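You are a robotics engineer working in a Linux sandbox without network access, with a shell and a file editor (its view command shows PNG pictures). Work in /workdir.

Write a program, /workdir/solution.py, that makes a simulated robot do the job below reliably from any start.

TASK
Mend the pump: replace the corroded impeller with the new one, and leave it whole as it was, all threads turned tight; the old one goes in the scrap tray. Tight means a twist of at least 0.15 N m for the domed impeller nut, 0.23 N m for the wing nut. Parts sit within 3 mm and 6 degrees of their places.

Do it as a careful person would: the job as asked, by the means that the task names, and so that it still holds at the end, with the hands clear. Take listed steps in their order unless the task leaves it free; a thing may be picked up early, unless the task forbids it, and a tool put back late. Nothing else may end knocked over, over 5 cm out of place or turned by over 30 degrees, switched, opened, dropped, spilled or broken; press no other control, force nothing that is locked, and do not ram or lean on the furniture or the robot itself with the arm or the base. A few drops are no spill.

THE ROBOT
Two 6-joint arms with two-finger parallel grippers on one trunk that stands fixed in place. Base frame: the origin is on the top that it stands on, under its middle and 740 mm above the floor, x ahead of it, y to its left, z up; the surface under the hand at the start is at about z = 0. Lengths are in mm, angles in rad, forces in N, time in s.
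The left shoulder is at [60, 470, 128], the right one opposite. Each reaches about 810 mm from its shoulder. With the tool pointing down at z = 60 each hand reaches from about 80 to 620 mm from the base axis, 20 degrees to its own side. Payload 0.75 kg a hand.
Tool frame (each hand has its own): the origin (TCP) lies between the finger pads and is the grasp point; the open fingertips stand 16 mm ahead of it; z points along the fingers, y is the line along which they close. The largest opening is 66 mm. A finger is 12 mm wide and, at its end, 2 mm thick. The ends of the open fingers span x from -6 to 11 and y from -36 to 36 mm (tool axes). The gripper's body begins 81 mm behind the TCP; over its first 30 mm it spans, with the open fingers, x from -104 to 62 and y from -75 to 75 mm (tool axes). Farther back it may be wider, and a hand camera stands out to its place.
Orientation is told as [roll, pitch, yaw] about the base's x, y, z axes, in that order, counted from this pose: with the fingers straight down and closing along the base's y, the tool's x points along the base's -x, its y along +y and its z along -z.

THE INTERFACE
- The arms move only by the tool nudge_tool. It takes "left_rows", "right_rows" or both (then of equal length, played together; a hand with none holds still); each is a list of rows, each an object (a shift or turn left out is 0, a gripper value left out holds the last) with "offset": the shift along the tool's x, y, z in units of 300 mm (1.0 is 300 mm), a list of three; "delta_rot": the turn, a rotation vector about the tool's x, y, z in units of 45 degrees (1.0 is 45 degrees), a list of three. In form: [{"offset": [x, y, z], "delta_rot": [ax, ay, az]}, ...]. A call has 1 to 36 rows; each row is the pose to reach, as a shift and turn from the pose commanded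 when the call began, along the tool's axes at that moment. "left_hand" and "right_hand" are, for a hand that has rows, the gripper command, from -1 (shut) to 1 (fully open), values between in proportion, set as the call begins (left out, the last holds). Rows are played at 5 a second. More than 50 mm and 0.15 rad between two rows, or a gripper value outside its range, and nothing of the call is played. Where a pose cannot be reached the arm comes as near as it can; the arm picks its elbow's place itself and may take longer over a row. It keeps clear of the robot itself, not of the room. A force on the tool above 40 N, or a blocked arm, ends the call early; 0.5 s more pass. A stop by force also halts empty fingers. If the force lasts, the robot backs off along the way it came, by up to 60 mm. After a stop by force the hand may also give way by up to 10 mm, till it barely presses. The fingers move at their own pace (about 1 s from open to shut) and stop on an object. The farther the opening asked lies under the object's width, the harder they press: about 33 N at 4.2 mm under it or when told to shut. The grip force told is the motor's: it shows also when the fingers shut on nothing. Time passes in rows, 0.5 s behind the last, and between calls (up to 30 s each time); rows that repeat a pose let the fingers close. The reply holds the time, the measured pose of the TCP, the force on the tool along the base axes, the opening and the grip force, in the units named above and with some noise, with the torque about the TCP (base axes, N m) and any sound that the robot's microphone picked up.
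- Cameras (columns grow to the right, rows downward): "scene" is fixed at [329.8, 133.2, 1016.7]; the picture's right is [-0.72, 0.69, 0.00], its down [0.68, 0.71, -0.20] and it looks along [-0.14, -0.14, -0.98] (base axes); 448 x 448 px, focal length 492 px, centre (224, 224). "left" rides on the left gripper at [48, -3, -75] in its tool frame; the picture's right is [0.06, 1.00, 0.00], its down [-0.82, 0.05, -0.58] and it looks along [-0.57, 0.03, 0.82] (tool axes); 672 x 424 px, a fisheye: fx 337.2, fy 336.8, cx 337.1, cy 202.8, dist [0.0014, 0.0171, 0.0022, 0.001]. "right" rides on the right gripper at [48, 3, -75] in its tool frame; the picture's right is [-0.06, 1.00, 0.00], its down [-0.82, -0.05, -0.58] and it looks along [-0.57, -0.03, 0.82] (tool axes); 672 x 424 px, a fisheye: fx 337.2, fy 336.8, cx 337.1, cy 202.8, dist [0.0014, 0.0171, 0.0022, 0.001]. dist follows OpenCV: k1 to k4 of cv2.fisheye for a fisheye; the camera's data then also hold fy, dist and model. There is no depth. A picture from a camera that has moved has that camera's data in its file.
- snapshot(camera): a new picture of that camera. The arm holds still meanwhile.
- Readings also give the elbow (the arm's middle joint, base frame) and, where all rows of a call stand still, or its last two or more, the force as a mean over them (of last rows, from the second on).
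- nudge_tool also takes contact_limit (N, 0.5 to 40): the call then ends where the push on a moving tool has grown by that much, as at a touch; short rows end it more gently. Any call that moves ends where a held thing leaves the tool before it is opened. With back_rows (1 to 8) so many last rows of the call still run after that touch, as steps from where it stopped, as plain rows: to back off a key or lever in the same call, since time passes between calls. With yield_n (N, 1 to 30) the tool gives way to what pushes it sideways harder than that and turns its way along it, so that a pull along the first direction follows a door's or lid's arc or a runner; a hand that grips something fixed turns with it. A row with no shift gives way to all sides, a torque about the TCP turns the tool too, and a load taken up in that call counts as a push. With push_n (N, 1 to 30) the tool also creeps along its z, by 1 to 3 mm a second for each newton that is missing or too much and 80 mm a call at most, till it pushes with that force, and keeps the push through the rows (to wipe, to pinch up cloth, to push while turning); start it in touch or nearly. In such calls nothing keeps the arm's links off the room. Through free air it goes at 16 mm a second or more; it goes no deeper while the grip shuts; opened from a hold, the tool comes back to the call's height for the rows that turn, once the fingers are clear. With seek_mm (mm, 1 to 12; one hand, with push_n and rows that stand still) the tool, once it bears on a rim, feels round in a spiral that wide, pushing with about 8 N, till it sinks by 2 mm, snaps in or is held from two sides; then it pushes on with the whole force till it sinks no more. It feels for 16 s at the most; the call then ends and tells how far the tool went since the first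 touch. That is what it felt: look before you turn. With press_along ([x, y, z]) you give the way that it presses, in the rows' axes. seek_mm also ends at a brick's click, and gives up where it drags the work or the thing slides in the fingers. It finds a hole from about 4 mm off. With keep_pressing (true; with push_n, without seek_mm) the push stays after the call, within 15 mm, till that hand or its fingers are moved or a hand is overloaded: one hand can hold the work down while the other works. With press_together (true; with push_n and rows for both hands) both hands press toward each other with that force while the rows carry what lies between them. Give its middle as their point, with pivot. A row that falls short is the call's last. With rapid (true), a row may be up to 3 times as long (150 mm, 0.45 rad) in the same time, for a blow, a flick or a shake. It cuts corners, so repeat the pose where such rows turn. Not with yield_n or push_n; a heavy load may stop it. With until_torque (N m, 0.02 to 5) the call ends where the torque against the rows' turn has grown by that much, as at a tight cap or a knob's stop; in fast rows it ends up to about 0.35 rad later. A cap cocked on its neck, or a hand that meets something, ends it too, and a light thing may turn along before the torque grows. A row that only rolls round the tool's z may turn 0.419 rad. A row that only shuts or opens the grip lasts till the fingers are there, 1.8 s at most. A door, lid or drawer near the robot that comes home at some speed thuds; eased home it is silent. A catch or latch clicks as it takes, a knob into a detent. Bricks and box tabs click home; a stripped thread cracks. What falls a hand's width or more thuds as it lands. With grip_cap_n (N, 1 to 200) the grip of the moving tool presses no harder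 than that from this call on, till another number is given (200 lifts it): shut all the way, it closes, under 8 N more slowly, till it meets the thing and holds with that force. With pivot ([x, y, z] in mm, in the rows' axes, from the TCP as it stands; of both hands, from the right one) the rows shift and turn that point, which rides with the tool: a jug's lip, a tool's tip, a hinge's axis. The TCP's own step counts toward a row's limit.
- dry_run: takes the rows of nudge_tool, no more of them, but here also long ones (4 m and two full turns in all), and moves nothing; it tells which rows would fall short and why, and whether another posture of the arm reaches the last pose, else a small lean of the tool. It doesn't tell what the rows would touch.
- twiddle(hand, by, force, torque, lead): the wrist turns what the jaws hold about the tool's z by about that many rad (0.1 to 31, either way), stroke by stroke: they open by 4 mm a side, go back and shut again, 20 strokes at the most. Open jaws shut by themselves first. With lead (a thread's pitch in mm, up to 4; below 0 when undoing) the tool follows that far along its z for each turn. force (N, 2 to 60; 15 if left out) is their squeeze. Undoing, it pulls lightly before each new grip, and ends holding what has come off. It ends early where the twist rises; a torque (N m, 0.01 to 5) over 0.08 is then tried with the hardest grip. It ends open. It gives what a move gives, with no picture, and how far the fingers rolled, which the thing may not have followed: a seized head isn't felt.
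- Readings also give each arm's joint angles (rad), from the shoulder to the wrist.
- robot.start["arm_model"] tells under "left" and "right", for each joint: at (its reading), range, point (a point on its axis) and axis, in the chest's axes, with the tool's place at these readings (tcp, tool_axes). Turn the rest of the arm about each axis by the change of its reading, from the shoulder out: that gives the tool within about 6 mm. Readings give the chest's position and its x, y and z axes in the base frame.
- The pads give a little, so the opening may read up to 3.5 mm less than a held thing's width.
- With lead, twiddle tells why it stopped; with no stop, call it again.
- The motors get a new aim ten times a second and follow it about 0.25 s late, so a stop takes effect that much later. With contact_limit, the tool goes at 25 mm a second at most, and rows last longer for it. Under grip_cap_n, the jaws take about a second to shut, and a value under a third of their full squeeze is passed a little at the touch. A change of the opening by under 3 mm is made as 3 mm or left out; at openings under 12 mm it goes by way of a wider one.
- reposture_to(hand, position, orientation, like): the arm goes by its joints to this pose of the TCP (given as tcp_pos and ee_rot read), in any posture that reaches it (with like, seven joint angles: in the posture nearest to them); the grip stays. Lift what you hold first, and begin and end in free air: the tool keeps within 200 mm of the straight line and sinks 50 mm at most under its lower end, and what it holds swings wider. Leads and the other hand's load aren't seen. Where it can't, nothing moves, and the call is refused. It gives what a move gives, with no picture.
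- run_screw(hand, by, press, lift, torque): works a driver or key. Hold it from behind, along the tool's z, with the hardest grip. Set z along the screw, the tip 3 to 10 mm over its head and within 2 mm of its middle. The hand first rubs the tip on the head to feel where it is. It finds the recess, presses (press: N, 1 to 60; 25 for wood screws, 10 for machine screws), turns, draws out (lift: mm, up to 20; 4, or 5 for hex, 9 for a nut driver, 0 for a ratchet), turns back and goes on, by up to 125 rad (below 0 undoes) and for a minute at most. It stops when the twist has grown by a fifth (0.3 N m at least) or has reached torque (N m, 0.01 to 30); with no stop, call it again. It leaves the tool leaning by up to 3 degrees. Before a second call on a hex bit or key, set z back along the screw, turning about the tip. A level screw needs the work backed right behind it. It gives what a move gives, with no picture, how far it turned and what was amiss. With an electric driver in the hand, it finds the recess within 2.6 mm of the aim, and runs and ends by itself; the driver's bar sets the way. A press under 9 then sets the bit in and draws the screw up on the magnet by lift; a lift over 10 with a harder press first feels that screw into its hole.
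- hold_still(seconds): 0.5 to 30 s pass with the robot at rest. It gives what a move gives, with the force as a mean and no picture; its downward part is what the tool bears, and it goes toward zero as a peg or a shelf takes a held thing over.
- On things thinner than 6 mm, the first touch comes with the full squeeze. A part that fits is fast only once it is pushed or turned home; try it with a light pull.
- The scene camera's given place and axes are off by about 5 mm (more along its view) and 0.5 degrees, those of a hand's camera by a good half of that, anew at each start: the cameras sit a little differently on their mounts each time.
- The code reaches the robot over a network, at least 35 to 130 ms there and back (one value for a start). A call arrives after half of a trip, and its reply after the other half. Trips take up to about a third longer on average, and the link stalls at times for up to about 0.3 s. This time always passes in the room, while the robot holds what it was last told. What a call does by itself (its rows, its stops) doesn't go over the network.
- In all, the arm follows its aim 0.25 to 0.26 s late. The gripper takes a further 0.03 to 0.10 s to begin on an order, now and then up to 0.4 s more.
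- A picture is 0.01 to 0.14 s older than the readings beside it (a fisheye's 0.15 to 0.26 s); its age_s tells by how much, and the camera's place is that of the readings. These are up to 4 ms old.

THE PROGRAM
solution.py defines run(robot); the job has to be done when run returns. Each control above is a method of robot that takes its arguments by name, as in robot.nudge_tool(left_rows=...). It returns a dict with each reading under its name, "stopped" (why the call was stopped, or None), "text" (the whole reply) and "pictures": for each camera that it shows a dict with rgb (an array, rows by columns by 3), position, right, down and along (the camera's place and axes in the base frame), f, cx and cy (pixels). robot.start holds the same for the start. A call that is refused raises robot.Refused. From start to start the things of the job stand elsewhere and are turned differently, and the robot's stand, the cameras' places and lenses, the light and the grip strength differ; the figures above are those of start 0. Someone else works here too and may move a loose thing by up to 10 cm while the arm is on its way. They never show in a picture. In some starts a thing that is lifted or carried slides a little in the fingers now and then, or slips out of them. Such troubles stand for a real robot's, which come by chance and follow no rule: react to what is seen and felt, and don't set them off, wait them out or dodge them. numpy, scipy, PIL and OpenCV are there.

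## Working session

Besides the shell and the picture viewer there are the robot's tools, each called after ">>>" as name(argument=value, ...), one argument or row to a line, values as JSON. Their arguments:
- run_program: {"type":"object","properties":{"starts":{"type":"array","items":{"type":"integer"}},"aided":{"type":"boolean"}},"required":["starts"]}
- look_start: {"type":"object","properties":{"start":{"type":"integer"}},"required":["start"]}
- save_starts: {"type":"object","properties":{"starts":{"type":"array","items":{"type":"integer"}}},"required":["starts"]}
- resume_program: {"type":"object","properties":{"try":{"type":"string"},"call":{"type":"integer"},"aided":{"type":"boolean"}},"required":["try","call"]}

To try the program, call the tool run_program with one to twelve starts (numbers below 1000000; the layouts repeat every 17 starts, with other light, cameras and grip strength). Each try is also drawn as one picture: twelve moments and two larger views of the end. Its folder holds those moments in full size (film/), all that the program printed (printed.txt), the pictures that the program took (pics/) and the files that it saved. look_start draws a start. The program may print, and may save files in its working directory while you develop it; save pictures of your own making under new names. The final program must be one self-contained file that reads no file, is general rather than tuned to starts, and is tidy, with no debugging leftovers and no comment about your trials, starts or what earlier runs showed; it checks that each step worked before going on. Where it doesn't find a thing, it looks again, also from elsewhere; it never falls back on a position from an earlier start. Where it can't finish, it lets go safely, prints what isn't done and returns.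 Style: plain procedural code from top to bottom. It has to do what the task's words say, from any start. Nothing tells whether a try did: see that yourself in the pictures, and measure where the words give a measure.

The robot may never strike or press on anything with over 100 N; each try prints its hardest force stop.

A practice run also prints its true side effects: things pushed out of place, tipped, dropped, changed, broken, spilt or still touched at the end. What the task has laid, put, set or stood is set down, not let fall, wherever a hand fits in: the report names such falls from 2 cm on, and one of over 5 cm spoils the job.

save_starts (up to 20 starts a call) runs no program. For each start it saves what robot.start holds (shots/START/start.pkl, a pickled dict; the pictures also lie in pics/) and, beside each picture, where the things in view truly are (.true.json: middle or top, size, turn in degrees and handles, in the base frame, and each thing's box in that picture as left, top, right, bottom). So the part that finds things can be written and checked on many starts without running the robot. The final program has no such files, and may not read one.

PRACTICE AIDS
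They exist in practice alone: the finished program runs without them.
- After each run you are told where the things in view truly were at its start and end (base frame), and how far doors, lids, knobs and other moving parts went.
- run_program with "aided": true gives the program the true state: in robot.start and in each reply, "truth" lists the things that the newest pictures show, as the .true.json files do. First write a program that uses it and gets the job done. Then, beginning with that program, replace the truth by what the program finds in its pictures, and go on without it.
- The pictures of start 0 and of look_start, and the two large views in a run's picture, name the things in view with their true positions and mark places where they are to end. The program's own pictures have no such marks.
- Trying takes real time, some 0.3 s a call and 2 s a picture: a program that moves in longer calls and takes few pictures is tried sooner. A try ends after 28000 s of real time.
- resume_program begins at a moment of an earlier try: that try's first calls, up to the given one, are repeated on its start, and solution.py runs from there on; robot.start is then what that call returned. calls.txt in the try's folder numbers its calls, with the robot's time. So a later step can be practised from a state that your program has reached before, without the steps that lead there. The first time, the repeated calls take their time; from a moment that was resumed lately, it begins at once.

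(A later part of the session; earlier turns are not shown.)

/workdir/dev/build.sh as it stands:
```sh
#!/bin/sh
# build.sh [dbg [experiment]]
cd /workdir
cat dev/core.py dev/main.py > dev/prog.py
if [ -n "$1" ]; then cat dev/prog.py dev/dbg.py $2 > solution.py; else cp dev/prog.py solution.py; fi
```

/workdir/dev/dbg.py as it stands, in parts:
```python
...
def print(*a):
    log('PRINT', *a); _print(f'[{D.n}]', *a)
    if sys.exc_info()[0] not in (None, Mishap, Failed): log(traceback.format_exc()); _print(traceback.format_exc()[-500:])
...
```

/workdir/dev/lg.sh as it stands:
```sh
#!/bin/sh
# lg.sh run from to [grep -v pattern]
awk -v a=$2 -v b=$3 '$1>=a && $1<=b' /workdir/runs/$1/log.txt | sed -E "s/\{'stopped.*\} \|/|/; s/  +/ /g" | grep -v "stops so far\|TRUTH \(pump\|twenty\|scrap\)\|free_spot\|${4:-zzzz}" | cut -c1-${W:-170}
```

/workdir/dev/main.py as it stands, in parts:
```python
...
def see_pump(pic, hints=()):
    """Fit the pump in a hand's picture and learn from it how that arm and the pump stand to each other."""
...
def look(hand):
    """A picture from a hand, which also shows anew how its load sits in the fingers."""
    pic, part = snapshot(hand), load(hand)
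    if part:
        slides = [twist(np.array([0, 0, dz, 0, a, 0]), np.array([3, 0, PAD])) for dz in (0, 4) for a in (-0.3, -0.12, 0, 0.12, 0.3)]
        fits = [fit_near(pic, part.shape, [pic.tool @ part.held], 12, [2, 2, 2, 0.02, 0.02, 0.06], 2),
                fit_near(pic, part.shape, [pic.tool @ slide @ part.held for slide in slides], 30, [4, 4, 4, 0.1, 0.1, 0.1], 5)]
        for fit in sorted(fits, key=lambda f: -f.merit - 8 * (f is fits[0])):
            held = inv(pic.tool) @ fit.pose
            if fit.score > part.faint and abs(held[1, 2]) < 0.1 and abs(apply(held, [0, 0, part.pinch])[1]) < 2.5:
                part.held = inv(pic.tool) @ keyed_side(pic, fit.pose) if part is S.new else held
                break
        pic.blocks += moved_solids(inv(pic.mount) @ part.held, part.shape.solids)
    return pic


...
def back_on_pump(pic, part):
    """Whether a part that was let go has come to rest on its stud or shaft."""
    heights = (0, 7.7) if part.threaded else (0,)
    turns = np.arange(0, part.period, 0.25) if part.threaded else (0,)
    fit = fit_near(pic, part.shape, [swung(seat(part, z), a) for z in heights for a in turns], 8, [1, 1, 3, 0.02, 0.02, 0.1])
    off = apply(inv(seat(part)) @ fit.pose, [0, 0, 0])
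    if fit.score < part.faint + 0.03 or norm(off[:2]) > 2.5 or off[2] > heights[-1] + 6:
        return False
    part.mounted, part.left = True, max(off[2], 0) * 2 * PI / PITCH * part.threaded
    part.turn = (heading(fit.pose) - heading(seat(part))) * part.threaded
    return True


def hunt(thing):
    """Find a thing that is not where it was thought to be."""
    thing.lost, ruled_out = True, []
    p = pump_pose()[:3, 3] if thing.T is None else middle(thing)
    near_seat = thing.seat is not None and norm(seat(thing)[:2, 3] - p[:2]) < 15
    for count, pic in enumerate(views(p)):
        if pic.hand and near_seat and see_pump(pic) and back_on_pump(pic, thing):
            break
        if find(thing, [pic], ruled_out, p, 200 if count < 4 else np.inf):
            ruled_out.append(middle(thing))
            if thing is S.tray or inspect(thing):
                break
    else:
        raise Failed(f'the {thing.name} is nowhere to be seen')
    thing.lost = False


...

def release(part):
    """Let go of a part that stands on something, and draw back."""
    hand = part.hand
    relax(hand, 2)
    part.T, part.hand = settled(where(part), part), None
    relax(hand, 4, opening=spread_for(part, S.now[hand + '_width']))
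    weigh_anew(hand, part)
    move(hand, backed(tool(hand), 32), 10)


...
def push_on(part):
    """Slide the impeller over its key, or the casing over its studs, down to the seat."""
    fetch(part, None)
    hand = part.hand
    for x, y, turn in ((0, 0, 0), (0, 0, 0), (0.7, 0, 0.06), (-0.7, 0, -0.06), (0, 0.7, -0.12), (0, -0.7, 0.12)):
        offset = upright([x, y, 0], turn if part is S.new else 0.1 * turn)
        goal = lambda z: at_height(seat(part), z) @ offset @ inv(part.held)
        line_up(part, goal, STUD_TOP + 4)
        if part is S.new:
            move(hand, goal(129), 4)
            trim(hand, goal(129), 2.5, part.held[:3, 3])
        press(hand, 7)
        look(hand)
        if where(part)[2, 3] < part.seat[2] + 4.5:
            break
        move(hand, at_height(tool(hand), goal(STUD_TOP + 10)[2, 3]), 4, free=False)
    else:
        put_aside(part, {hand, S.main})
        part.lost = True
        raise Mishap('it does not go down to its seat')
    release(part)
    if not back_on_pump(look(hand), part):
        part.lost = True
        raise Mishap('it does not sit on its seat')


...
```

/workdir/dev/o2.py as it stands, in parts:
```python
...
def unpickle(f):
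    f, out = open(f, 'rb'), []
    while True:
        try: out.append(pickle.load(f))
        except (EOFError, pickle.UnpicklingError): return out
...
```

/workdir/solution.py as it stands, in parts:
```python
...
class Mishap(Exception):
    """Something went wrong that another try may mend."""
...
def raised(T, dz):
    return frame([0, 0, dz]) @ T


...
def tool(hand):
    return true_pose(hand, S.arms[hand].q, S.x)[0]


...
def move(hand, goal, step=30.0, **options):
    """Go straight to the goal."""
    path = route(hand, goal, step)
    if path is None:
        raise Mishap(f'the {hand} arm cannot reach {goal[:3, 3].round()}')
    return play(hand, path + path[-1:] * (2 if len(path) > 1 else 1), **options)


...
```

```bash
cd /workdir/dev; cat s18.py | head -30; timeout 500 python s18.py 2>&1 | tail -50
```

```text
from o2 import *
import os
for d in sorted(glob.glob('/workdir/runs/0[2-9]*')):
    if not os.path.exists(d + '/replies.pkl') or d.split('/')[-1] < (sys.argv[1] if len(sys.argv) > 1 else '025'): continue
    R = unpickle(d + '/replies.pkl')
    for i, (n, name, a, r) in enumerate(R):
        if 'left the tool' in (r.get('stopped') or ''):
            h = 'left' if 'left hand' in r['stopped'] else 'right'
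            j = i - 1
            while j > 0 and R[j][3].get(h + '_width', 0) < 36.5 and abs(R[j][3].get(h + '_width', 0) - R[i - 1][3].get(h + '_width', 0)) < 2 or h + '_width' not in R[j][3]: j -= 1
            prev = next(R[k][3] for k in range(i - 1, 0, -1) if h + '_width' in R[k][3])
            print(d.split('/')[-1], n, h, 'w', prev[h + '_width'], 'from', prev[h + '_tcp_pos'], 'at', r[h + '_tcp_pos'], 'rows', r['stopped'][11:18], len(a.get(h + '_rows', [])), 't', r['t'], 'dt', round(r['t'] - prev['t'], 1))
025_start0 135 right w 15.7 from [191.9, -264.0, 85.6] at [191.7, -264.7, 49.9] rows row 3 ( 6 t 301.2 dt 1.7
025_start0 269 right w 15.6 from [253.5, -205.3, 56.3] at [252.8, -207.3, 182.8] rows row 5 ( 15 t 545.1 dt 1.7
026_start0 285 left w 22.4 from [132.6, -76.4, 173.2] at [150.6, -14.4, 197.1] rows row 5 ( 17 t 577.4 dt 2.0
028_start0 339 right w 22.0 from [135.3, -61.7, 171.1] at [133.9, -60.1, 159.1] rows row 5 ( 5 t 688.9 dt 1.7
032_start1 276 right w 22.3 from [261.7, -272.2, 142.9] at [263.7, -272.0, 52.2] rows row 9 ( 9 t 555.1 dt 2.6
033_start16 276 left w 22.0 from [92.0, -63.7, 167.7] at [36.2, 149.0, 192.2] rows row 10  18 t 564.5 dt 2.9
034_start16 303 left w 21.9 from [8.2, 261.4, 145.5] at [8.8, 260.6, 98.0] rows row 4 ( 9 t 597.0 dt 1.8
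034_start22 352 left w 18.8 from [161.6, 84.2, 180.0] at [168.0, 278.1, 81.2] rows row 14  14 t 664.9 dt 3.5
034_start22 596 left w 15.7 from [248.9, 296.9, 63.1] at [204.5, 224.1, 183.6] rows row 18  35 t 1068.7 dt 4.3
038_start29 212 right w 35.2 from [143.2, -28.3, 188.9] at [58.5, -206.2, 150.5] rows row 11  14 t 417.1 dt 3.3
038_start29 330 left w 22.0 from [282.5, 261.3, 77.8] at [283.7, 261.7, 187.6] rows row 5 ( 21 t 629.8 dt 1.6
038_start29 544 right w 15.6 from [165.4, -286.8, 64.3] at [164.7, -278.9, 186.3] rows row 6 ( 19 t 953.4 dt 2.0
038_start30 549 left w 15.6 from [239.5, 254.4, 64.6] at [164.6, 135.5, 186.6] rows row 11  14 t 1009.3 dt 3.1
039_start45 496 right w 15.6 from [243.2, -178.8, 62.2] at [187.4, -66.7, 186.6] rows row 11  19 t 908.6 dt 3.1
046_start200 268 right w 21.9 from [168.2, 53.6, 160.2] at [166.0, -107.6, 185.9] rows row 7 ( 18 t 578.1 dt 3.2
046_start201 521 right w 15.7 from [157.0, -88.7, 187.7] at [51.2, -180.4, 101.4] rows row 9 ( 11 t 926.0 dt 3.0
046_start213 296 left w 22.2 from [145.1, -68.0, 135.1] at [145.2, -66.5, 159.0] rows row 10  12 t 610.0 dt 2.8
046_start254 154 right w 15.7 from [88.6, -130.2, 162.4] at [223.2, -337.3, 168.4] rows row 12  17 t 347.9 dt 4.2
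046_start254 266 left w 22.0 from [90.8, -63.9, 164.6] at [66.5, 33.7, 189.1] rows row 7 ( 22 t 565.2 dt 2.4
048_start304 88 left w 15.7 from [162.9, 16.4, 164.6] at [236.0, 342.7, 180.3] rows row 22  27 t 214.8 dt 7.1
048_start306 279 right w 22.1 from [139.2, -68.9, 139.3] at [139.0, -69.9, 168.6] rows row 9 ( 12 t 565.6 dt 2.6
```

```bash
cd /workdir/dev; python - <<'E'
s=open('main.py').read()
def rep(a,b):
    global s
    assert s.count(a)==1,(a,s.count(a))
    s=s.replace(a,b)
rep("for dz in (0, 4) for a in (-0.3, -0.12, 0, 0.12, 0.3)]","for dz in (0, 4, 10) for a in (-0.3, -0.12, 0, 0.12, 0.3)]")
rep("turns = np.arange(0, part.period, 0.25) if part.threaded else (0,)","turns = np.arange(0, part.period, 0.15) if part.threaded else (0,)")
rep('''def hunt(thing):
''','''def seen_seated(part, hand):
    """Look whether a part that the hand has let go sits on its seat, and again from higher up if in doubt."""
    if back_on_pump(look(hand), part):
        return True
    move(hand, raised(tool(hand), 20), 10)
    pic = look(hand)
    see_pump(pic)
    return back_on_pump(pic, part)


def hunt(thing):
''')
rep('''    release(part)
    if not back_on_pump(look(hand), part):
        part.lost = True''','''    release(part)
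    if not seen_seated(part, hand):
        part.lost = True''')
rep('''    if not back_on_pump(look(hand), part):
        raise Mishap('it does not sit on its seat')
    part.left = 0.0''','''    if not seen_seated(part, hand):
        raise Mishap('it does not sit on its seat')
    part.left = 0.0''')
open('main.py','w').write(s)
E
./build.sh dbg; python -c "import ast;ast.parse(open('/workdir/solution.py').read())"
```

```text
(no output)
```

>>> run_program(
  starts=[312,313,314,315,316,317,318,319,320,321,322,323],
  aided=true,
)

```text
start 312: the program ran to its end; ended at 1133 s after 588 calls; force stops 0; side effects: none; picture: runs/049_start312/film.png
truly, at the start (base frame, mm): new impeller middle [174.0, -48.0, 10.0], turned 167.0 degrees; blue pump casing middle [172.0, 70.0, 125.0], turned -90.0 degrees; domed impeller nut middle [160.0, 70.0, 136.0], turned -90.0 degrees; wing nut middle [160.0, 128.0, 138.0], turned -90.0 degrees; wing nut middle [160.0, 12.0, 138.0], turned -90.0 degrees; scrap top [111.0, -201.0, 4.0], turned -68.0 degrees; pump leaflet middle [416.0, 44.0, 133.0], turned -89.0 degrees; twenty tooth gear middle [400.0, 350.0, 10.0], turned -82.0 degrees; scrap tray middle [111.0, -201.0, 16.0], turned -68.0 degrees
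truly, at the end (base frame, mm): blue pump casing middle [172.0, 69.0, 125.0], turned -90.0 degrees; domed impeller nut middle [160.0, 70.0, 136.0], turned -37.0 degrees; wing nut middle [160.0, 128.0, 138.0], turned 7.0 degrees; wing nut middle [160.0, 12.0, 138.0], turned -158.0 degrees; corroded impeller middle [109.0, -196.0, 14.0], turned -148.0 degrees; scrap top [111.0, -201.0, 4.0], turned -68.0 degrees; twenty tooth gear middle [400.0, 350.0, 10.0], turned -82.0 degrees; scrap tray middle [111.0, -201.0, 16.0], turned -68.0 degrees; pump leaflet middle [416.0, 44.0, 133.0], turned -89.0 degrees
[588] The pump is mended.
end t 1133.2 calls 588 cpu 76

start 313: the program ran to its end; ended at 1213 s after 633 calls; force stops 0; side effects: none; picture: runs/049_start313/film.png
truly, at the start (base frame, mm): new impeller middle [123.0, -147.0, 10.0], turned 71.0 degrees; blue pump casing middle [172.0, 70.0, 125.0], turned -90.0 degrees; domed impeller nut middle [160.0, 70.0, 136.0], turned -90.0 degrees; wing nut middle [160.0, 128.0, 138.0], turned -90.0 degrees; wing nut middle [160.0, 12.0, 138.0], turned -90.0 degrees; corroded impeller middle [160.0, 70.0, 117.0], turned -90.0 degrees; scrap top [308.0, -256.0, 4.0], turned -70.0 degrees; pump leaflet middle [394.0, 83.0, 133.0], turned -84.0 degrees; scrap tray middle [308.0, -256.0, 16.0], turned -70.0 degrees; twenty tooth gear middle [400.0, 350.0, 10.0], turned -82.0 degrees
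truly, at the end (base frame, mm): blue pump casing middle [172.0, 71.0, 125.0], turned -90.0 degrees; domed impeller nut middle [160.0, 70.0, 136.0], turned 115.0 degrees; wing nut middle [160.0, 128.0, 138.0], turned 42.0 degrees; wing nut middle [160.0, 12.0, 138.0], turned 7.0 degrees; corroded impeller middle [300.0, -251.0, 14.0], turned -3.0 degrees; scrap top [308.0, -256.0, 4.0], turned -70.0 degrees; twenty tooth gear middle [400.0, 350.0, 10.0], turned -82.0 degrees; scrap tray middle [308.0, -256.0, 16.0], turned -70.0 degrees; pump leaflet middle [394.0, 83.0, 133.0], turned -84.0 degrees
[97] Mishap: the wing nut slipped out of the fingers.
[165] Mishap: the wing nut slipped out of the fingers.
[425] Mishap: the casing is not where it was.
[633] The pump is mended.
end t 1213.3 calls 633 cpu 97

start 314: the program ran to its end; ended at 1235 s after 649 calls; force stops 0; side effects: none; picture: runs/049_start314/film.png
truly, at the start (base frame, mm): new impeller middle [190.0, -77.0, 10.0], turned 130.0 degrees; blue pump casing middle [172.0, 70.0, 125.0], turned -90.0 degrees; domed impeller nut middle [160.0, 70.0, 136.0], turned -90.0 degrees; wing nut middle [160.0, 128.0, 138.0], turned -90.0 degrees; wing nut middle [160.0, 12.0, 138.0], turned -90.0 degrees; corroded impeller middle [160.0, 70.0, 117.0], turned -90.0 degrees; scrap top [104.0, -259.0, 4.0], turned 108.0 degrees; pump leaflet middle [405.0, 79.0, 133.0], turned -109.0 degrees; scrap tray middle [104.0, -259.0, 16.0], turned 108.0 degrees; twenty tooth gear middle [400.0, 350.0, 10.0], turned -82.0 degrees
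truly, at the end (base frame, mm): blue pump casing middle [171.0, 69.0, 125.0], turned -90.0 degrees; domed impeller nut middle [160.0, 70.0, 136.0], turned -18.0 degrees; wing nut middle [160.0, 128.0, 138.0], turned -173.0 degrees; wing nut middle [160.0, 12.0, 138.0], turned -158.0 degrees; corroded impeller middle [112.0, -254.0, 14.0], turned -152.0 degrees; scrap top [104.0, -259.0, 4.0], turned 108.0 degrees; twenty tooth gear middle [400.0, 350.0, 10.0], turned -82.0 degrees; scrap tray middle [104.0, -259.0, 16.0], turned 108.0 degrees; pump leaflet middle [405.0, 79.0, 133.0], turned -109.0 degrees
[649] The pump is mended.
end t 1235.4 calls 649 cpu 78

start 315: the program ran to its end; ended at 1214 s after 659 calls; force stops 0; side effects: none; picture: runs/049_start315/film.png
truly, at the start (base frame, mm): new impeller middle [295.0, -5.0, 10.0], turned 155.0 degrees; blue pump casing middle [128.0, -70.0, 125.0], turned 90.0 degrees; domed impeller nut middle [140.0, -70.0, 136.0], turned 90.0 degrees; wing nut middle [140.0, -128.0, 138.0], turned 90.0 degrees; wing nut middle [140.0, -12.0, 138.0], turned 90.0 degrees; scrap top [112.0, 166.0, 4.0], turned 59.0 degrees; scrap tray middle [112.0, 166.0, 16.0], turned 59.0 degrees
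truly, at the end (base frame, mm): new impeller middle [140.0, -70.0, 117.0], turned 88.0 degrees; blue pump casing middle [129.0, -69.0, 125.0], turned 90.0 degrees; wing nut middle [140.0, -128.0, 138.0], turned -22.0 degrees; wing nut middle [140.0, -12.0, 138.0], turned -64.0 degrees; corroded impeller middle [114.0, 161.0, 14.0], turned 123.0 degrees; scrap top [112.0, 166.0, 4.0], turned 59.0 degrees; scrap tray middle [112.0, 166.0, 16.0], turned 59.0 degrees
[659] The pump is mended.
end t 1214.0 calls 659 cpu 85

start 316: the program ran to its end; ended at 1181 s after 638 calls; force stops 0; side effects: none; picture: runs/049_start316/film.png
truly, at the start (base frame, mm): new impeller middle [119.0, 232.0, 10.0], turned 122.0 degrees; blue pump casing middle [172.0, 70.0, 125.0], turned -90.0 degrees; domed impeller nut middle [160.0, 70.0, 136.0], turned -90.0 degrees; wing nut middle [160.0, 128.0, 138.0], turned -90.0 degrees; wing nut middle [160.0, 12.0, 138.0], turned -90.0 degrees; corroded impeller middle [160.0, 70.0, 117.0], turned -90.0 degrees; scrap top [84.0, -279.0, 4.0], turned -77.0 degrees; pump leaflet middle [460.0, 41.0, 133.0], turned -86.0 degrees; twenty tooth gear middle [400.0, 350.0, 10.0], turned -82.0 degrees
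truly, at the end (base frame, mm): blue pump casing middle [171.0, 70.0, 125.0], turned -89.0 degrees; domed impeller nut middle [160.0, 70.0, 136.0], turned 101.0 degrees; wing nut middle [160.0, 128.0, 138.0], turned 6.0 degrees; wing nut middle [160.0, 12.0, 138.0], turned 157.0 degrees; corroded impeller middle [80.0, -277.0, 14.0], turned -151.0 degrees; scrap top [84.0, -279.0, 4.0], turned -77.0 degrees; twenty tooth gear middle [400.0, 350.0, 10.0], turned -82.0 degrees; scrap tray middle [84.0, -279.0, 16.0], turned -77.0 degrees
[638] The pump is mended.
end t 1181.3 calls 638 cpu 78

start 317: the program ran to its end; ended at 1252 s after 708 calls; force stops 0; side effects: none; picture: runs/049_start317/film.png
truly, at the start (base frame, mm): new impeller middle [279.0, 10.0, 10.0], turned -32.0 degrees; blue pump casing middle [128.0, -20.0, 125.0], turned 90.0 degrees; domed impeller nut middle [140.0, -20.0, 136.0], turned 90.0 degrees; wing nut middle [140.0, -78.0, 138.0], turned 90.0 degrees; wing nut middle [140.0, 38.0, 138.0], turned 90.0 degrees; corroded impeller middle [140.0, -20.0, 117.0], turned 90.0 degrees; scrap top [170.0, 187.0, 4.0], turned 66.0 degrees; scrap tray middle [170.0, 187.0, 16.0], turned 66.0 degrees
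truly, at the end (base frame, mm): shaft seal middle [140.0, -20.0, 103.0], turned 89.0 degrees; blue pump casing middle [129.0, -21.0, 125.0], turned 90.0 degrees; domed impeller nut middle [140.0, -20.0, 136.0], turned -96.0 degrees; wing nut middle [140.0, -78.0, 138.0], turned -52.0 degrees; wing nut middle [140.0, 38.0, 138.0], turned -52.0 degrees; corroded impeller middle [169.0, 199.0, 14.0], turned 122.0 degrees; scrap top [170.0, 187.0, 4.0], turned 66.0 degrees; scrap tray middle [170.0, 187.0, 16.0], turned 66.0 degrees
[708] The pump is mended.
end t 1252.1 calls 708 cpu 85

start 318: the program ran to its end; ended at 1244 s after 690 calls; force stops 0; side effects: none; picture: runs/049_start318/film.png
truly, at the start (base frame, mm): new impeller middle [282.0, 258.0, 10.0], turned 14.0 degrees; blue pump casing middle [128.0, -20.0, 125.0], turned 90.0 degrees; domed impeller nut middle [140.0, -20.0, 136.0], turned 90.0 degrees; wing nut middle [140.0, -78.0, 138.0], turned 90.0 degrees; wing nut middle [140.0, 38.0, 138.0], turned 90.0 degrees; corroded impeller middle [140.0, -20.0, 117.0], turned 90.0 degrees; scrap top [115.0, 173.0, 4.0], turned 130.0 degrees; scrap tray middle [115.0, 173.0, 16.0], turned 130.0 degrees
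truly, at the end (base frame, mm): new impeller middle [140.0, -20.0, 117.0], turned 89.0 degrees; blue pump casing middle [128.0, -21.0, 125.0], turned 90.0 degrees; domed impeller nut middle [140.0, -20.0, 136.0], turned 98.0 degrees; wing nut middle [140.0, -78.0, 138.0], turned -64.0 degrees; wing nut middle [140.0, 38.0, 138.0], turned -54.0 degrees; corroded impeller middle [134.0, 173.0, 14.0], turned 89.0 degrees; scrap top [115.0, 173.0, 4.0], turned 130.0 degrees; scrap tray middle [115.0, 173.0, 16.0], turned 130.0 degrees
[504] Mishap: the wing nut slipped out of the fingers.
[690] The pump is mended.
end t 1244.5 calls 690 cpu 92

start 319: the program ran to its end; ended at 942 s after 517 calls; force stops 0; side effects: pm wing1 is still touched; picture: runs/049_start319/film.png
truly, at the start (base frame, mm): new impeller middle [174.0, 224.0, 10.0], turned 54.0 degrees; blue pump casing middle [172.0, 70.0, 125.0], turned -90.0 degrees; domed impeller nut middle [160.0, 70.0, 136.0], turned -90.0 degrees; wing nut middle [160.0, 128.0, 138.0], turned -90.0 degrees; wing nut middle [160.0, 12.0, 138.0], turned -90.0 degrees; corroded impeller middle [160.0, 70.0, 117.0], turned -90.0 degrees; scrap top [167.0, -306.0, 4.0], turned -62.0 degrees; pump leaflet middle [430.0, 74.0, 133.0], turned -106.0 degrees; scrap tray middle [167.0, -306.0, 16.0], turned -62.0 degrees; twenty tooth gear middle [400.0, 350.0, 10.0], turned -82.0 degrees
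truly, at the end (base frame, mm): blue pump casing middle [172.0, 70.0, 125.0], turned -90.0 degrees; domed impeller nut middle [160.0, 70.0, 136.0], turned 26.0 degrees; wing nut middle [53.0, 221.0, 53.0], turned 26.0 degrees; corroded impeller middle [170.0, -308.0, 14.0], turned -150.0 degrees; scrap top [167.0, -306.0, 4.0], turned -62.0 degrees; scrap tray middle [167.0, -306.0, 16.0], turned -62.0 degrees; twenty tooth gear middle [400.0, 350.0, 10.0], turned -82.0 degrees; pump leaflet middle [430.0, 74.0, 133.0], turned -106.0 degrees
 ~~~~~~~~~~~~^^
Refused: row 6 steps farther than a row can; nothing moved

[503] Mishap: row 6 steps farther than a row can; nothing moved.
e
    reply = call('nudge_tool', **{hand + '_rows': rows}, **options)
  File "solution.py", line 457, in call
    reply = getattr(S.robot, control)(**arguments)
  File "solution.py", line 1853, in f
    r = getattr(self.robot, name)(**a); D.n += 1
           ~~~~~~~~~~~~^^
Refused: row 6 steps farther than a row can; nothing moved

[503] Mishap: row 6 steps farther than a row can; nothing moved.
e
    reply = call('nudge_tool', **{hand + '_rows': rows}, **options)
  File "solution.py", line 457, in call
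    reply = getattr(S.robot, control)(**arguments)
  File "solution.py", line 1853, in f
    r = getattr(self.robot, name)(**a); D.n += 1
           ~~~~~~~~~~~~^^
Refused: row 6 steps farther than a row can; nothing moved

[503] Mishap: row 6 steps farther than a row can; nothing moved.
e
    reply = call('nudge_tool', **{hand + '_rows': rows}, **options)
  File "solution.py", line 457, in call
    reply = getattr(S.robot, control)(**arguments)
  File "solution.py", line 1853, in f
    r = getattr(self.robot, name)(**a); D.n += 1
           ~~~~~~~~~~~~^^
Refused: row 6 steps farther than a row can; nothing moved

[503] Mishap: row 6 steps farther than a row can; nothing moved.
e
    reply = call('nudge_tool', **{hand + '_rows': rows}, **options)
  File "solution.py", line 457, in call
    reply = getattr(S.robot, control)(**arguments)
  File "solution.py", line 1853, in f
    r = getattr(self.robot, name)(**a); D.n += 1
           ~~~~~~~~~~~~^^
Refused: row 6 steps farther than a row can; nothing moved

[503] The hands could not be taken clear.
end t 940.9 calls 503 cpu 81

start 320: the program ran to its end; ended at 1227 s after 682 calls; force stops 0; side effects: none; picture: runs/049_start320/film.png
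truly, at the start (base frame, mm): new impeller middle [77.0, -154.0, 10.0], turned -30.0 degrees; blue pump casing middle [172.0, -30.0, 125.0], turned -90.0 degrees; wing nut middle [160.0, 28.0, 138.0], turned -90.0 degrees; wing nut middle [160.0, -88.0, 138.0], turned -90.0 degrees; scrap top [138.0, -304.0, 4.0], turned -110.0 degrees; scrap tray middle [138.0, -304.0, 16.0], turned -110.0 degrees; twenty tooth gear middle [400.0, 250.0, 10.0], turned -82.0 degrees
truly, at the end (base frame, mm): new impeller middle [160.0, -30.0, 117.0], turned -92.0 degrees; blue pump casing middle [171.0, -30.0, 125.0], turned -90.0 degrees; domed impeller nut middle [160.0, -30.0, 136.0], turned -51.0 degrees; wing nut middle [160.0, 28.0, 138.0], turned -31.0 degrees; wing nut middle [160.0, -88.0, 138.0], turned 111.0 degrees; corroded impeller middle [138.0, -309.0, 14.0], turned -62.0 degrees; scrap top [138.0, -304.0, 4.0], turned -110.0 degrees; twenty tooth gear middle [400.0, 250.0, 10.0], turned -82.0 degrees; scrap tray middle [138.0, -304.0, 16.0], turned -110.0 degrees; pump leaflet middle [476.0, -115.0, 133.0], turned -79.0 degrees
[682] The pump is mended.
end t 1227.3 calls 682 cpu 74

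start 321: the program ran to its end; ended at 1189 s after 634 calls; force stops 0; side effects: none; picture: runs/049_start321/film.png
truly, at the start (base frame, mm): new impeller middle [197.0, -77.0, 10.0], turned 7.0 degrees; blue pump casing middle [172.0, 70.0, 125.0], turned -90.0 degrees; domed impeller nut middle [160.0, 70.0, 136.0], turned -90.0 degrees; wing nut middle [160.0, 128.0, 138.0], turned -90.0 degrees; wing nut middle [160.0, 12.0, 138.0], turned -90.0 degrees; scrap top [50.0, -182.0, 4.0], turned -29.0 degrees; pump leaflet middle [410.0, -13.0, 133.0], turned -80.0 degrees; twenty tooth gear middle [400.0, 350.0, 10.0], turned -82.0 degrees; scrap tray middle [50.0, -182.0, 16.0], turned -29.0 degrees
truly, at the end (base frame, mm): blue pump casing middle [172.0, 70.0, 125.0], turned -90.0 degrees; domed impeller nut middle [160.0, 70.0, 136.0], turned 134.0 degrees; wing nut middle [160.0, 128.0, 138.0], turned -23.0 degrees; wing nut middle [160.0, 12.0, 138.0], turned 35.0 degrees; corroded impeller middle [54.0, -185.0, 14.0], turned -120.0 degrees; scrap top [50.0, -182.0, 4.0], turned -29.0 degrees; twenty tooth gear middle [400.0, 350.0, 10.0], turned -82.0 degrees
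[634] The pump is mended.
end t 1188.5 calls 634 cpu 76

start 322: the program ran to its end; ended at 1217 s after 620 calls; force stops 0; side effects: none; picture: runs/049_start322/film.png
truly, at the start (base frame, mm): new impeller middle [162.0, 134.0, 10.0], turned 163.0 degrees; blue pump casing middle [78.0, -70.0, 125.0], turned 90.0 degrees; domed impeller nut middle [90.0, -70.0, 136.0], turned 90.0 degrees; wing nut middle [90.0, -128.0, 138.0], turned 90.0 degrees; wing nut middle [90.0, -12.0, 138.0], turned 90.0 degrees; scrap top [11.0, 268.0, 4.0], turned 83.0 degrees; scrap tray middle [11.0, 268.0, 16.0], turned 83.0 degrees
truly, at the end (base frame, mm): new impeller middle [90.0, -70.0, 117.0], turned 86.0 degrees; blue pump casing middle [79.0, -69.0, 125.0], turned 90.0 degrees; domed impeller nut middle [90.0, -70.0, 136.0], turned 93.0 degrees; wing nut middle [90.0, -128.0, 138.0], turned 179.0 degrees; wing nut middle [90.0, -12.0, 138.0], turned 112.0 degrees; corroded impeller middle [16.0, 265.0, 14.0], turned 3.0 degrees; scrap top [11.0, 267.0, 4.0], turned 83.0 degrees; scrap tray middle [11.0, 267.0, 16.0], turned 83.0 degrees
[620] The pump is mended.
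end t 1217.2 calls 620 cpu 78

start 323: the program ran to its end; ended at 1222 s after 646 calls; force stops 0; side effects: none; picture: runs/049_start323/film.png
truly, at the start (base frame, mm): new impeller middle [273.0, -111.0, 10.0], turned -17.0 degrees; blue pump casing middle [128.0, -70.0, 125.0], turned 90.0 degrees; domed impeller nut middle [140.0, -70.0, 136.0], turned 90.0 degrees; wing nut middle [140.0, -128.0, 138.0], turned 90.0 degrees; wing nut middle [140.0, -12.0, 138.0], turned 90.0 degrees; scrap top [191.0, 166.0, 4.0], turned 168.0 degrees; scrap tray middle [191.0, 166.0, 16.0], turned 168.0 degrees
truly, at the end (base frame, mm): shaft seal middle [140.0, -69.0, 103.0], turned 89.0 degrees; new impeller middle [140.0, -70.0, 117.0], turned 88.0 degrees; blue pump casing middle [128.0, -71.0, 125.0], turned 90.0 degrees; domed impeller nut middle [140.0, -70.0, 136.0], turned -128.0 degrees; wing nut middle [140.0, -128.0, 138.0], turned -82.0 degrees; wing nut middle [140.0, -12.0, 138.0], turned -68.0 degrees; corroded impeller middle [198.0, 154.0, 14.0], turned 58.0 degrees; scrap top [191.0, 166.0, 4.0], turned 168.0 degrees; scrap tray middle [191.0, 166.0, 16.0], turned 168.0 degrees
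[281] Mishap: the new impeller lies otherwise than it seemed.
[646] The pump is mended.
end t 1222.2 calls 646 cpu 79
```

```bash
cd /workdir/dev; W=220 ./lg.sh 049_start319 496 503 | head -60; head -5 ../runs/049_start319/printed.txt | cut -c1-200
```

```text
 496 922.8 fit WING_NUT pic496 score 0.58 n 156 [258.1 250.9 0.7] yaw 30.3 lean 0.5 off [ 1. 0.7 -1.1 -0.3 -0.2 0.9]
 496 922.8 fit WING_NUT pic496 score 0.60 n 156 [258.1 250.8 0.4] yaw 30.4 lean 1.3 off 
 497 922.8 TRUTH wing nut (247.0, 250.0, 56.0, 30.0, 0)
 497 925.0 - target_now wing nut None => [171.8 12. 127. ] yaw -59.9 lean 0.0 
 497 925.0 - sweep wing nut => 3.93 
 497 925.0 > line_up wing nut <lambda> 142.00
 498 925.0 TRUTH wing nut (159.0, 12.0, 157.0, 48.0, 1)
 498 930.5 - travel left [171.1 11. 173.8] yaw 45.0 lean 0.0 => None | l [169.5 11.3 169.5] yaw 44.3 lean 1.2 q6 2.06 F [-0.5, -2.5, -0.1] T [0.03, 0.03, -0.04] w 15.7 g 33.5
 499 930.5 TRUTH wing nut (131.0, 287.0, 11.0, -60.0, 0)
 499 930.5 fit WING_NUT pic499 score 0.68 n 158 [169.8 11.7 147.3] yaw 48.1 lean 0.4 off [-1. 0. -2.4 -0.4 0.8 2.8]
 499 930.5 fit WING_NUT pic499 score 0.69 n 157 [169.9 11.8 147. ] yaw 48.2 lean 0.2 off 
 499 930.5 fit pump pic499 score 0.67 n 205 [172.8 70.4 -0.2] yaw -89.8 lean 0.2 off [-0.9 0.8 -0.2 0.1 -0.2 0.1]
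 500 930.5 TRUTH wing nut (161.0, 13.0, 153.0, 49.0, 1)
 500 932.0 - travel left [171.6 12.3 167.2] yaw 45.0 lean 0.0 => None | l [171.6 12.7 165.3] yaw 45.4 lean 0.1 q6 2.07 F [0.2, -3.7, 0.5] T [0.04, 0.01, -0.05] w 15.7 g 33.0
 501 932.0 fit WING_NUT pic501 score 0.70 n 157 [172.1 12.4 142.3] yaw 49.4 lean 1.0 off [ 0.5 -0. -0.9 -0.1 -0. 0.3]
 501 932.0 fit WING_NUT pic501 score 0.70 n 159 [172.3 12.6 141.9] yaw 49.4 lean 0.8 off 
 501 932.0 fit pump pic501 score 0.65 n 199 [172. 69.6 -0.4] yaw -89.8 lean 0.3 off [ 0.2 0.3 -0.4 0.1 -0.3 -0. ]
 501 932.0 PRINT Mishap: the wing nut has slid in the fingers.
 501 932.0 > back_off
 502 932.0 TRUTH wing nut (162.0, 13.0, 174.0, 49.0, 1)
 502 934.4 - target_now wing nut None => None 
 502 934.4 > put_aside wing nut [left]
 502 934.4 - target_now wing nut [ 60. 220. 0.] => [ 60. 220. 0.] yaw 30.0 lean 0.0 
 502 934.4 > hover wing nut [ 60. 220. 0.] yaw 30.0 lean 0.0 60
 503 934.4 TRUTH wing nut (53.0, 221.0, 53.0, 26.0, 14)
 503 940.9 PRINT Mishap: the wing nut slipped out of the fingers.
 503 940.9 > back_off
 503 940.9 PRINT Mishap: row 6 steps farther than a row can; nothing moved.
 503 940.9 Traceback (most recent call last):
 503 940.9 > back_off
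 503 940.9 PRINT Mishap: row 6 steps farther than a row can; nothing moved.
 503 940.9 Traceback (most recent call last):
 503 940.9 > back_off
 503 940.9 PRINT Mishap: row 6 steps farther than a row can; nothing moved.
 503 940.9 Traceback (most recent call last):
 503 940.9 > back_off
 503 940.9 PRINT Mishap: row 6 steps farther than a row can; nothing moved.
 503 940.9 Traceback (most recent call last):
 503 940.9 > back_off
 503 940.9 PRINT Mishap: row 6 steps farther than a row can; nothing moved.
 503 940.9 Traceback (most recent call last):
 503 940.9 > back_off
 503 940.9 PRINT Mishap: row 6 steps farther than a row can; nothing moved.
 503 940.9 Traceback (most recent call last):
 503 940.9 PRINT Stopped: it went wrong too often. Not done: screw a wing nut on; screw a wing nut on.
 503 940.9 ======== step 10 clear_away cpu 81
 503 940.9 > back_off
 503 940.9 PRINT Mishap: row 6 steps farther than a row can; nothing moved.
 503 940.9 Traceback (most recent call last):
 503 940.9 > back_off
 503 940.9 PRINT Mishap: row 6 steps farther than a row can; nothing moved.
 503 940.9 Traceback (most recent call last):
 503 940.9 > back_off
 503 940.9 PRINT Mishap: row 6 steps farther than a row can; nothing moved.
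 503 940.9 Traceback (most recent call last):
 503 940.9 > back_off
 503 940.9 PRINT Mishap: row 6 steps farther than a row can; nothing moved.
 503 940.9 Traceback (most recent call last):
 503 940.9 > back_off
 503 940.9 PRINT Mishap: row 6 steps farther than a row can; nothing moved.
[290] Mishap: the corroded impeller slipped out of the fingers.
[445] Mishap: the casing slipped out of the fingers.
[501] Mishap: the wing nut has slid in the fingers.
[503] Mishap: the wing nut slipped out of the fingers.
[503] Mishap: row 6 steps farther than a row can; nothing moved.
```

```bash
cd /workdir/dev; cat o2.py | head -40; cat s9.py; python - <<'E'
from o2 import *
R = unpickle('/workdir/runs/049_start319/replies.pkl')
for n,name,a,r in R[-3:]:
    print(n,name,{k:(v if not k.endswith('rows') else len(v)) for k,v in a.items()})
    print({k:v for k,v in r.items() if k.startswith('left') or k in('stopped','t') or 'reach' in k})
E
grep -A14 "Traceback" ../runs/049_start319/log.txt | head -30
```

```text
"""Offline helpers on the whole program."""
import sys, pickle, glob, time
sys.path.insert(0, '/workdir/dev')
import prog
from prog import *
np.set_printoptions(precision=2, suppress=True, linewidth=170)
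def unpickle(f):
    f, out = open(f, 'rb'), []
    while True:
        try: out.append(pickle.load(f))
        except (EOFError, pickle.UnpicklingError): return out
def rundir(run): return sorted(glob.glob(f'/workdir/runs/{run}'))[0]
def pictures(run):
    out = []
    for r in unpickle(rundir(run) + '/pics.pkl'):
        p = SimpleNamespace(**r); p.rgb = cv2.imdecode(r['jpg'], 1); p.grain = p.tints = None
        p.tones = cv2.GaussianBlur(16 * np.sqrt(p.rgb.astype(np.float32) + 4), (0, 0), 0.7)
        p.name = f'{run}:{len(out)}'; out.append(p)
    return out
def old_survey(k):
    run = f'023_start{k}' if k < 12 else f'024_start{k}'
    st = unpickle(rundir(run) + '/states.pkl')[-1][1]; vars(S).update(st); S.dice = np.random.default_rng(0)
    for o in (0, 14): S.P[o + 3, o + 3] = S.P[o + 4, o + 4] = 0.05 ** 2; S.P[o + 5, o + 5] = 0.06 ** 2
    truth = {t['name']: t for n, name, a, r in unpickle(rundir(run) + '/replies.pkl') for t in r.get('truth', [])}
    return pictures(run), truth
def crop(pic, T, thing=None, half=22, size=300, mid=(0, 0, 0), gain=1, text=''):
    c = apply(T, mid); uv = project(pic, c)[0]; k = size / (2 * half * pic.f[0] / norm(c))
    A = np.array([[k, 0, size / 2 - k * uv[0]], [0, k, size / 2 - k * uv[1]]])
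    im = cv2.warpAffine(np.ascontiguousarray(np.clip(pic.rgb[:, :, ::-1] * float(gain), 0, 255).astype(np.uint8)), A, (size, size), flags=cv2.INTER_CUBIC)
    if thing is not None:
        M = in_view(pic, T, thing)
        if len(M):
            for u, v in project(pic, apply(T, M[:, :3])) @ A[:, :2].T + A[:, 2]: cv2.circle(im, (int(round(u)), int(round(v))), 0, (0, 255, 0), -1)
    cv2.putText(im, pic.name + ' ' + text, (2, 12), 0, .4, (255, 255, 255)); return im
def sheet(ims, cols, name='/tmp/m.png'):
    ims = list(ims) + [np.zeros_like(ims[0])] * (-len(ims) % cols)
    cv2.imwrite(name, np.vstack([np.hstack(ims[i:i + cols]) for i in range(0, len(ims), cols)]))
def draw_map(marks=(), text=''):
    im = np.full((350, 420, 3), 255, np.uint8); px = lambda p: (int(210 - p[1] * .4), int(230 - p[0] * .4))
    for p in obstacles(): cv2.circle(im, px(p), 1, (int(200 - min(p[2], 200)), 160, int(min(p[2], 255))), -1)
from o2 import *
def load_state(run, n):
    state(run, n); old = dict(vars(S)); list_things(); fresh = [vars(t) for t in S.things]; vars(S).update(old)
    for t, f in zip(S.things, fresh): vars(t).update({k: v for k, v in f.items() if k not in ('T', 'hand', 'held', 'lost', 'left', 'mounted', 'turn')})
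if __name__ == '__main__':
    pics = pictures('026_start0'); load_state('026_start0', 291); ims = []
    S.old.lost = True; t0 = time.time()
    print(find(S.old, [ready(pics[288])]), middle(S.old), time.time() - t0)
    ims.append(crop(pics[288], inv(pics[288].pose) @ S.old.T, IMPELLER, 40, 400, (0, 0, 10), 2))
    for _ in range(3):
        t0 = time.time(); T = S.old.T; fit = fit_loose(ready(pics[291]), S.old, lying_at(S.old, middle(S.old), 0.18), 40, 4, True)
        print(fit.score, fit.count, apply(fit.pose, [0, 0, 10]), np.degrees(lean(fit.pose)), time.time() - t0)
        ims.append(crop(pics[291], fit.T, IMPELLER, 40, 400, (0, 0, 10), 2))
    sheet(ims, 4); S.old.T = settled(fit.pose, S.old); S.old.lost = False
    t0 = time.time(); w = plan(S.old, [T for rest in S.old.rests for T in turned_any_way([*S.tray.T[:2, 3], 4], rest)], HANDS)
    print(w and (w[0], S.old.T @ w[1].T), time.time() - t0)
501 snapshot {'camera': 'left'}
{'stopped': None}
502 nudge_tool {'left_rows': 6}
{'stopped': None, 't': 934.4, 'left_tcp_pos': [167.1, 20.6, 185.8], 'left_ee_rot': [0.026, -0.012, 0.735], 'left_wrist_force': [0.1, -0.2, -1.4], 'left_mean force': [0.18, -0.34, -1.18], 'left_torque': [-0.06, 0.02, -0.03], 'left_width': 15.7, 'left_gripper_force': 33.2, 'left_joint angles': [1.335, 0.384, 0.0, 1.18, 0.003, 1.606, 2.07], 'left_elbow': [98.9, 307.1, 384.1], "left joints allow a turn about the tool's z of": [5.061, -0.873]}
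503 nudge_tool {'left_rows': 28}
{'stopped': None, 't': 940.9, 'left_tcp_pos': [60.1, 230.6, 79.6], 'left_ee_rot': [0.033, -0.019, 0.401], 'left_wrist_force': [0.0, -0.4, 1.3], 'left_mean force': [0.03, -0.17, 0.15], 'left_torque': [0.03, 0.0, -0.04], 'left_width': 2.8, 'left_gripper_force': 33.4, 'left_joint angles': [1.574, -0.229, 0.0, 2.34, -0.005, 1.068, 1.977], 'left_elbow': [60.1, 479.9, 434.0], "left joints allow a turn about the tool's z of": [5.061, -1.047]}
 503  940.9  Traceback (most recent call last):
  File "solution.py", line 1782, in persist
    back_off()
    ~~~~~~~~^^
  File "solution.py", line 1897, in outer
    try: r = inner(*a, **k)
             ~~~~~^^^^^^^^^
  File "solution.py", line 1773, in back_off
    relax(hand, 4, opening=max(41, S.now[hand + '_width'] + 12))
    ~~~~~^^^^^^^^^^^^^^^^^^^^^^^^^^^^^^^^^^^^^^^^^^^^^^^^^^^^^^^
  File "solution.py", line 524, in relax
    return send(hand, [arm.q + arm.lead[:, 0]] * rows, **options)
  File "solution.py", line 493, in send
    reply = nudge(hand, [as_row(back @ forward(hand, aim)[0]) for aim in steps[i:i + 36]], **options)
  File "solution.py", line 471, in nudge
--
 503  940.9  Traceback (most recent call last):
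  File "solution.py", line 1782, in persist
    back_off()
    ~~~~~~~~^^
  File "solution.py", line 1897, in outer
    try: r = inner(*a, **k)
             ~~~~~^^^^^^^^^
  File "solution.py", line 1773, in back_off
    relax(hand, 4, opening=max(41, S.now[hand + '_width'] + 12))
    ~~~~~^^^^^^^^^^^^^^^^^^^^^^^^^^^^^^^^^^^^^^^^^^^^^^^^^^^^^^^
  File "solution.py", line 524, in relax
    return send(hand, [arm.q + arm.lead[:, 0]] * rows, **options)
  File "solution.py", line 493, in send
    reply = nudge(hand, [as_row(back @ forward(hand, aim)[0]) for aim in steps[i:i + 36]], **options)
```

View /workdir/runs/049_start319/film.png

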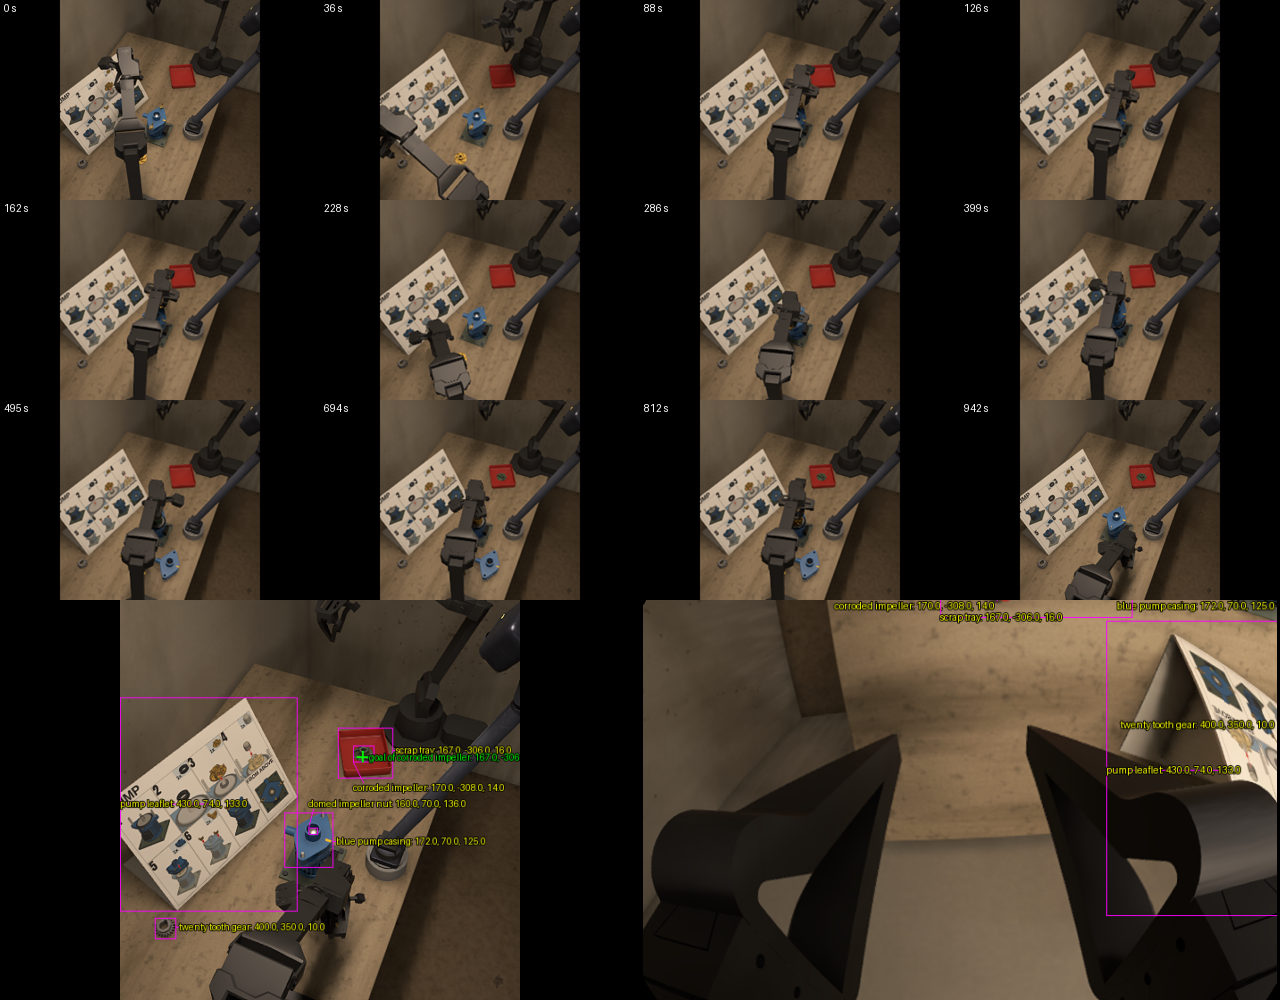

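```bash
cd /workdir/dev; python - <<'E'
from o2 import *
for d in sorted(glob.glob('/workdir/runs/04[6-9]*')+glob.glob('/workdir/runs/03[89]*')):
    try: R = unpickle(d + '/replies.pkl')
    except FileNotFoundError: continue
    for i, (n, name, a, r) in enumerate(R):
        if 'left the tool' in (r.get('stopped') or ''):
            h = 'left' if 'left hand' in r['stopped'] else 'right'
            print(d[-12:], n, r[h+'_width'], r[h+'_gripper_force'], end=' | ')
E
echo; W=200 ./lg.sh 049_start319 440 470 "fit \|TRUTH" | head -50
```

```text
/038_start29 212 0.0 25.9 | /038_start29 330 0.0 25.9 | /038_start29 544 0.0 22.3 | /038_start30 549 0.0 25.7 | /039_start45 496 0.0 23.6 | 046_start200 268 0.0 24.1 | 046_start201 521 2.8 33.1 | 046_start213 296 0.0 22.7 | 046_start254 154 0.0 26.0 | 046_start254 266 0.0 24.5 | 048_start304 88 0.0 24.2 | 048_start306 279 0.0 23.5 | 049_start313 97 0.0 25.6 | 049_start313 165 0.0 22.4 | 049_start318 504 0.0 26.3 | 049_start319 290 0.0 22.9 | 049_start319 445 1.4 0.1 | 
 440 828.5 - see_loose pic440 casing => True 
 442 831.2 - trim left [ 52.5 209.2 51.8] yaw 0.5 lean 0.0 1.00 => None | miss [-0.5 0.2 0.4 -0.1 -0.1 -0.1]
 443 832.8 - shut_on left 35.30 2.50 => None l [ 53. 209.6 51.2] yaw 0.7 lean 0.3 q6 1.56 F [0.0, 0.2, 0.1] T [0.23, 0.05, -0.02] w 35.2 g 32.9
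 445 832.8 !! stopped in row 6 (left hand): the held thing left the tool; the commanded pose is now the measured one ['stopped in row 6 (left hand): the held thing left the tool; the commanded pose is
 445 834.8 PRINT Mishap: the casing slipped out of the fingers.
 445 834.8 > back_off
 447 839.5 > hunt casing
 448 842.4 - travel left [ 28.1 188.4 225. ] yaw 42.8 lean 0.0 66 => None | l [ 26.7 189.9 222.8] yaw 42.4 lean 0.6 q6 2.38 F [0.5, 1.0, -1.4] T [-0.04, 0.03, -0.08] w 66.0 g 0.0
 449 842.4 - find casing [pic449] [] [ 50.1 208.8 86.3] 200 => True 
 449 842.4 > inspect casing
 451 855.5 - travel left [ 50. 208.3 97.4] yaw 120.0 lean 0.0 55 => None | l [ 52. 206.4 97.3] yaw 120.1 lean 0.5 q6 -2.63 F [-0.8, 0.5, 0.2] T [0.0, 0.02, 0.04] w 55.0 g 0.1
 452 855.5 - see_loose pic452 casing => True 
 452 855.5 - plan casing left None => [ns, 1.14] 
 452 855.5 - plan casing right None => [None, inf] 
 452 855.5 > take casing left ns
 453 860.7 - travel left [ 46.9 207.8 102.5] yaw 179.1 lean 0.0 55 => None | l [ 45.6 208.2 102.4] yaw 179.6 lean 0.2 q6 -1.57 F [-1.3, 0.4, 0.5] T [0.04, 0.02, -0.03] w 55.0 g 0.0
 454 860.7 - see_loose pic454 casing => True 
 455 862.4 - travel left [ 46.7 208.4 67.9] yaw 179.0 lean 0.0 55 => None | l [ 48.7 207.8 69.5] yaw 179.2 lean 0.1 q6 -1.59 F [-0.2, 0.5, 1.1] T [0.04, 0.01, -0.01] w 55.0 g 0.0
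 456 862.4 - see_loose pic456 casing => True 
 459 866.1 - trim left [ 46.6 208.3 51.8] yaw 178.9 lean 0.0 1.00 => None | miss [-0.2 -0.3 -0.8 0.2 -0.1 -0.2]
 460 867.7 - shut_on left 35.30 2.50 => None l [ 46.8 208.4 52.6] yaw 179.2 lean 0.3 q6 -1.58 F [-1.5, -0.7, -0.1] T [0.2, -0.04, 0.04] w 35.2 g 33.5
 462 869.8 - target_now casing None => [172.1 69.9 96. ] yaw -89.9 lean 0.0 
 462 869.8 > line_up casing <lambda> 142.00
 463 872.5 - travel left [133.3 200. 211.8] yaw -179.5 lean 0.2 => None | l [130.2 200.5 212.5] yaw 179.8 lean 0.3 q6 -1.88 F [0.1, 1.3, -4.6] T [0.02, 0.0, 0.06] w 35.2 g 33.0
 465 877.1 - travel left [168.9 70.2 205.7] yaw -179.4 lean 0.8 => None | l [165.4 68.1 204.2] yaw -179.6 lean 0.4 q6 -1.87 F [-0.2, 0.4, -1.1] T [0.03, 0.03, 0.0] w 35.2 g 33.4
 467 878.5 - travel left [169.2 70.1 196.8] yaw -179.5 lean 0.4 => None | l [169.8 70. 199. ] yaw -179.5 lean 0.5 q6 -1.88 F [-0.1, -2.7, -1.5] T [0.02, 0.04, 0.01] w 35.2 g 32.5
```

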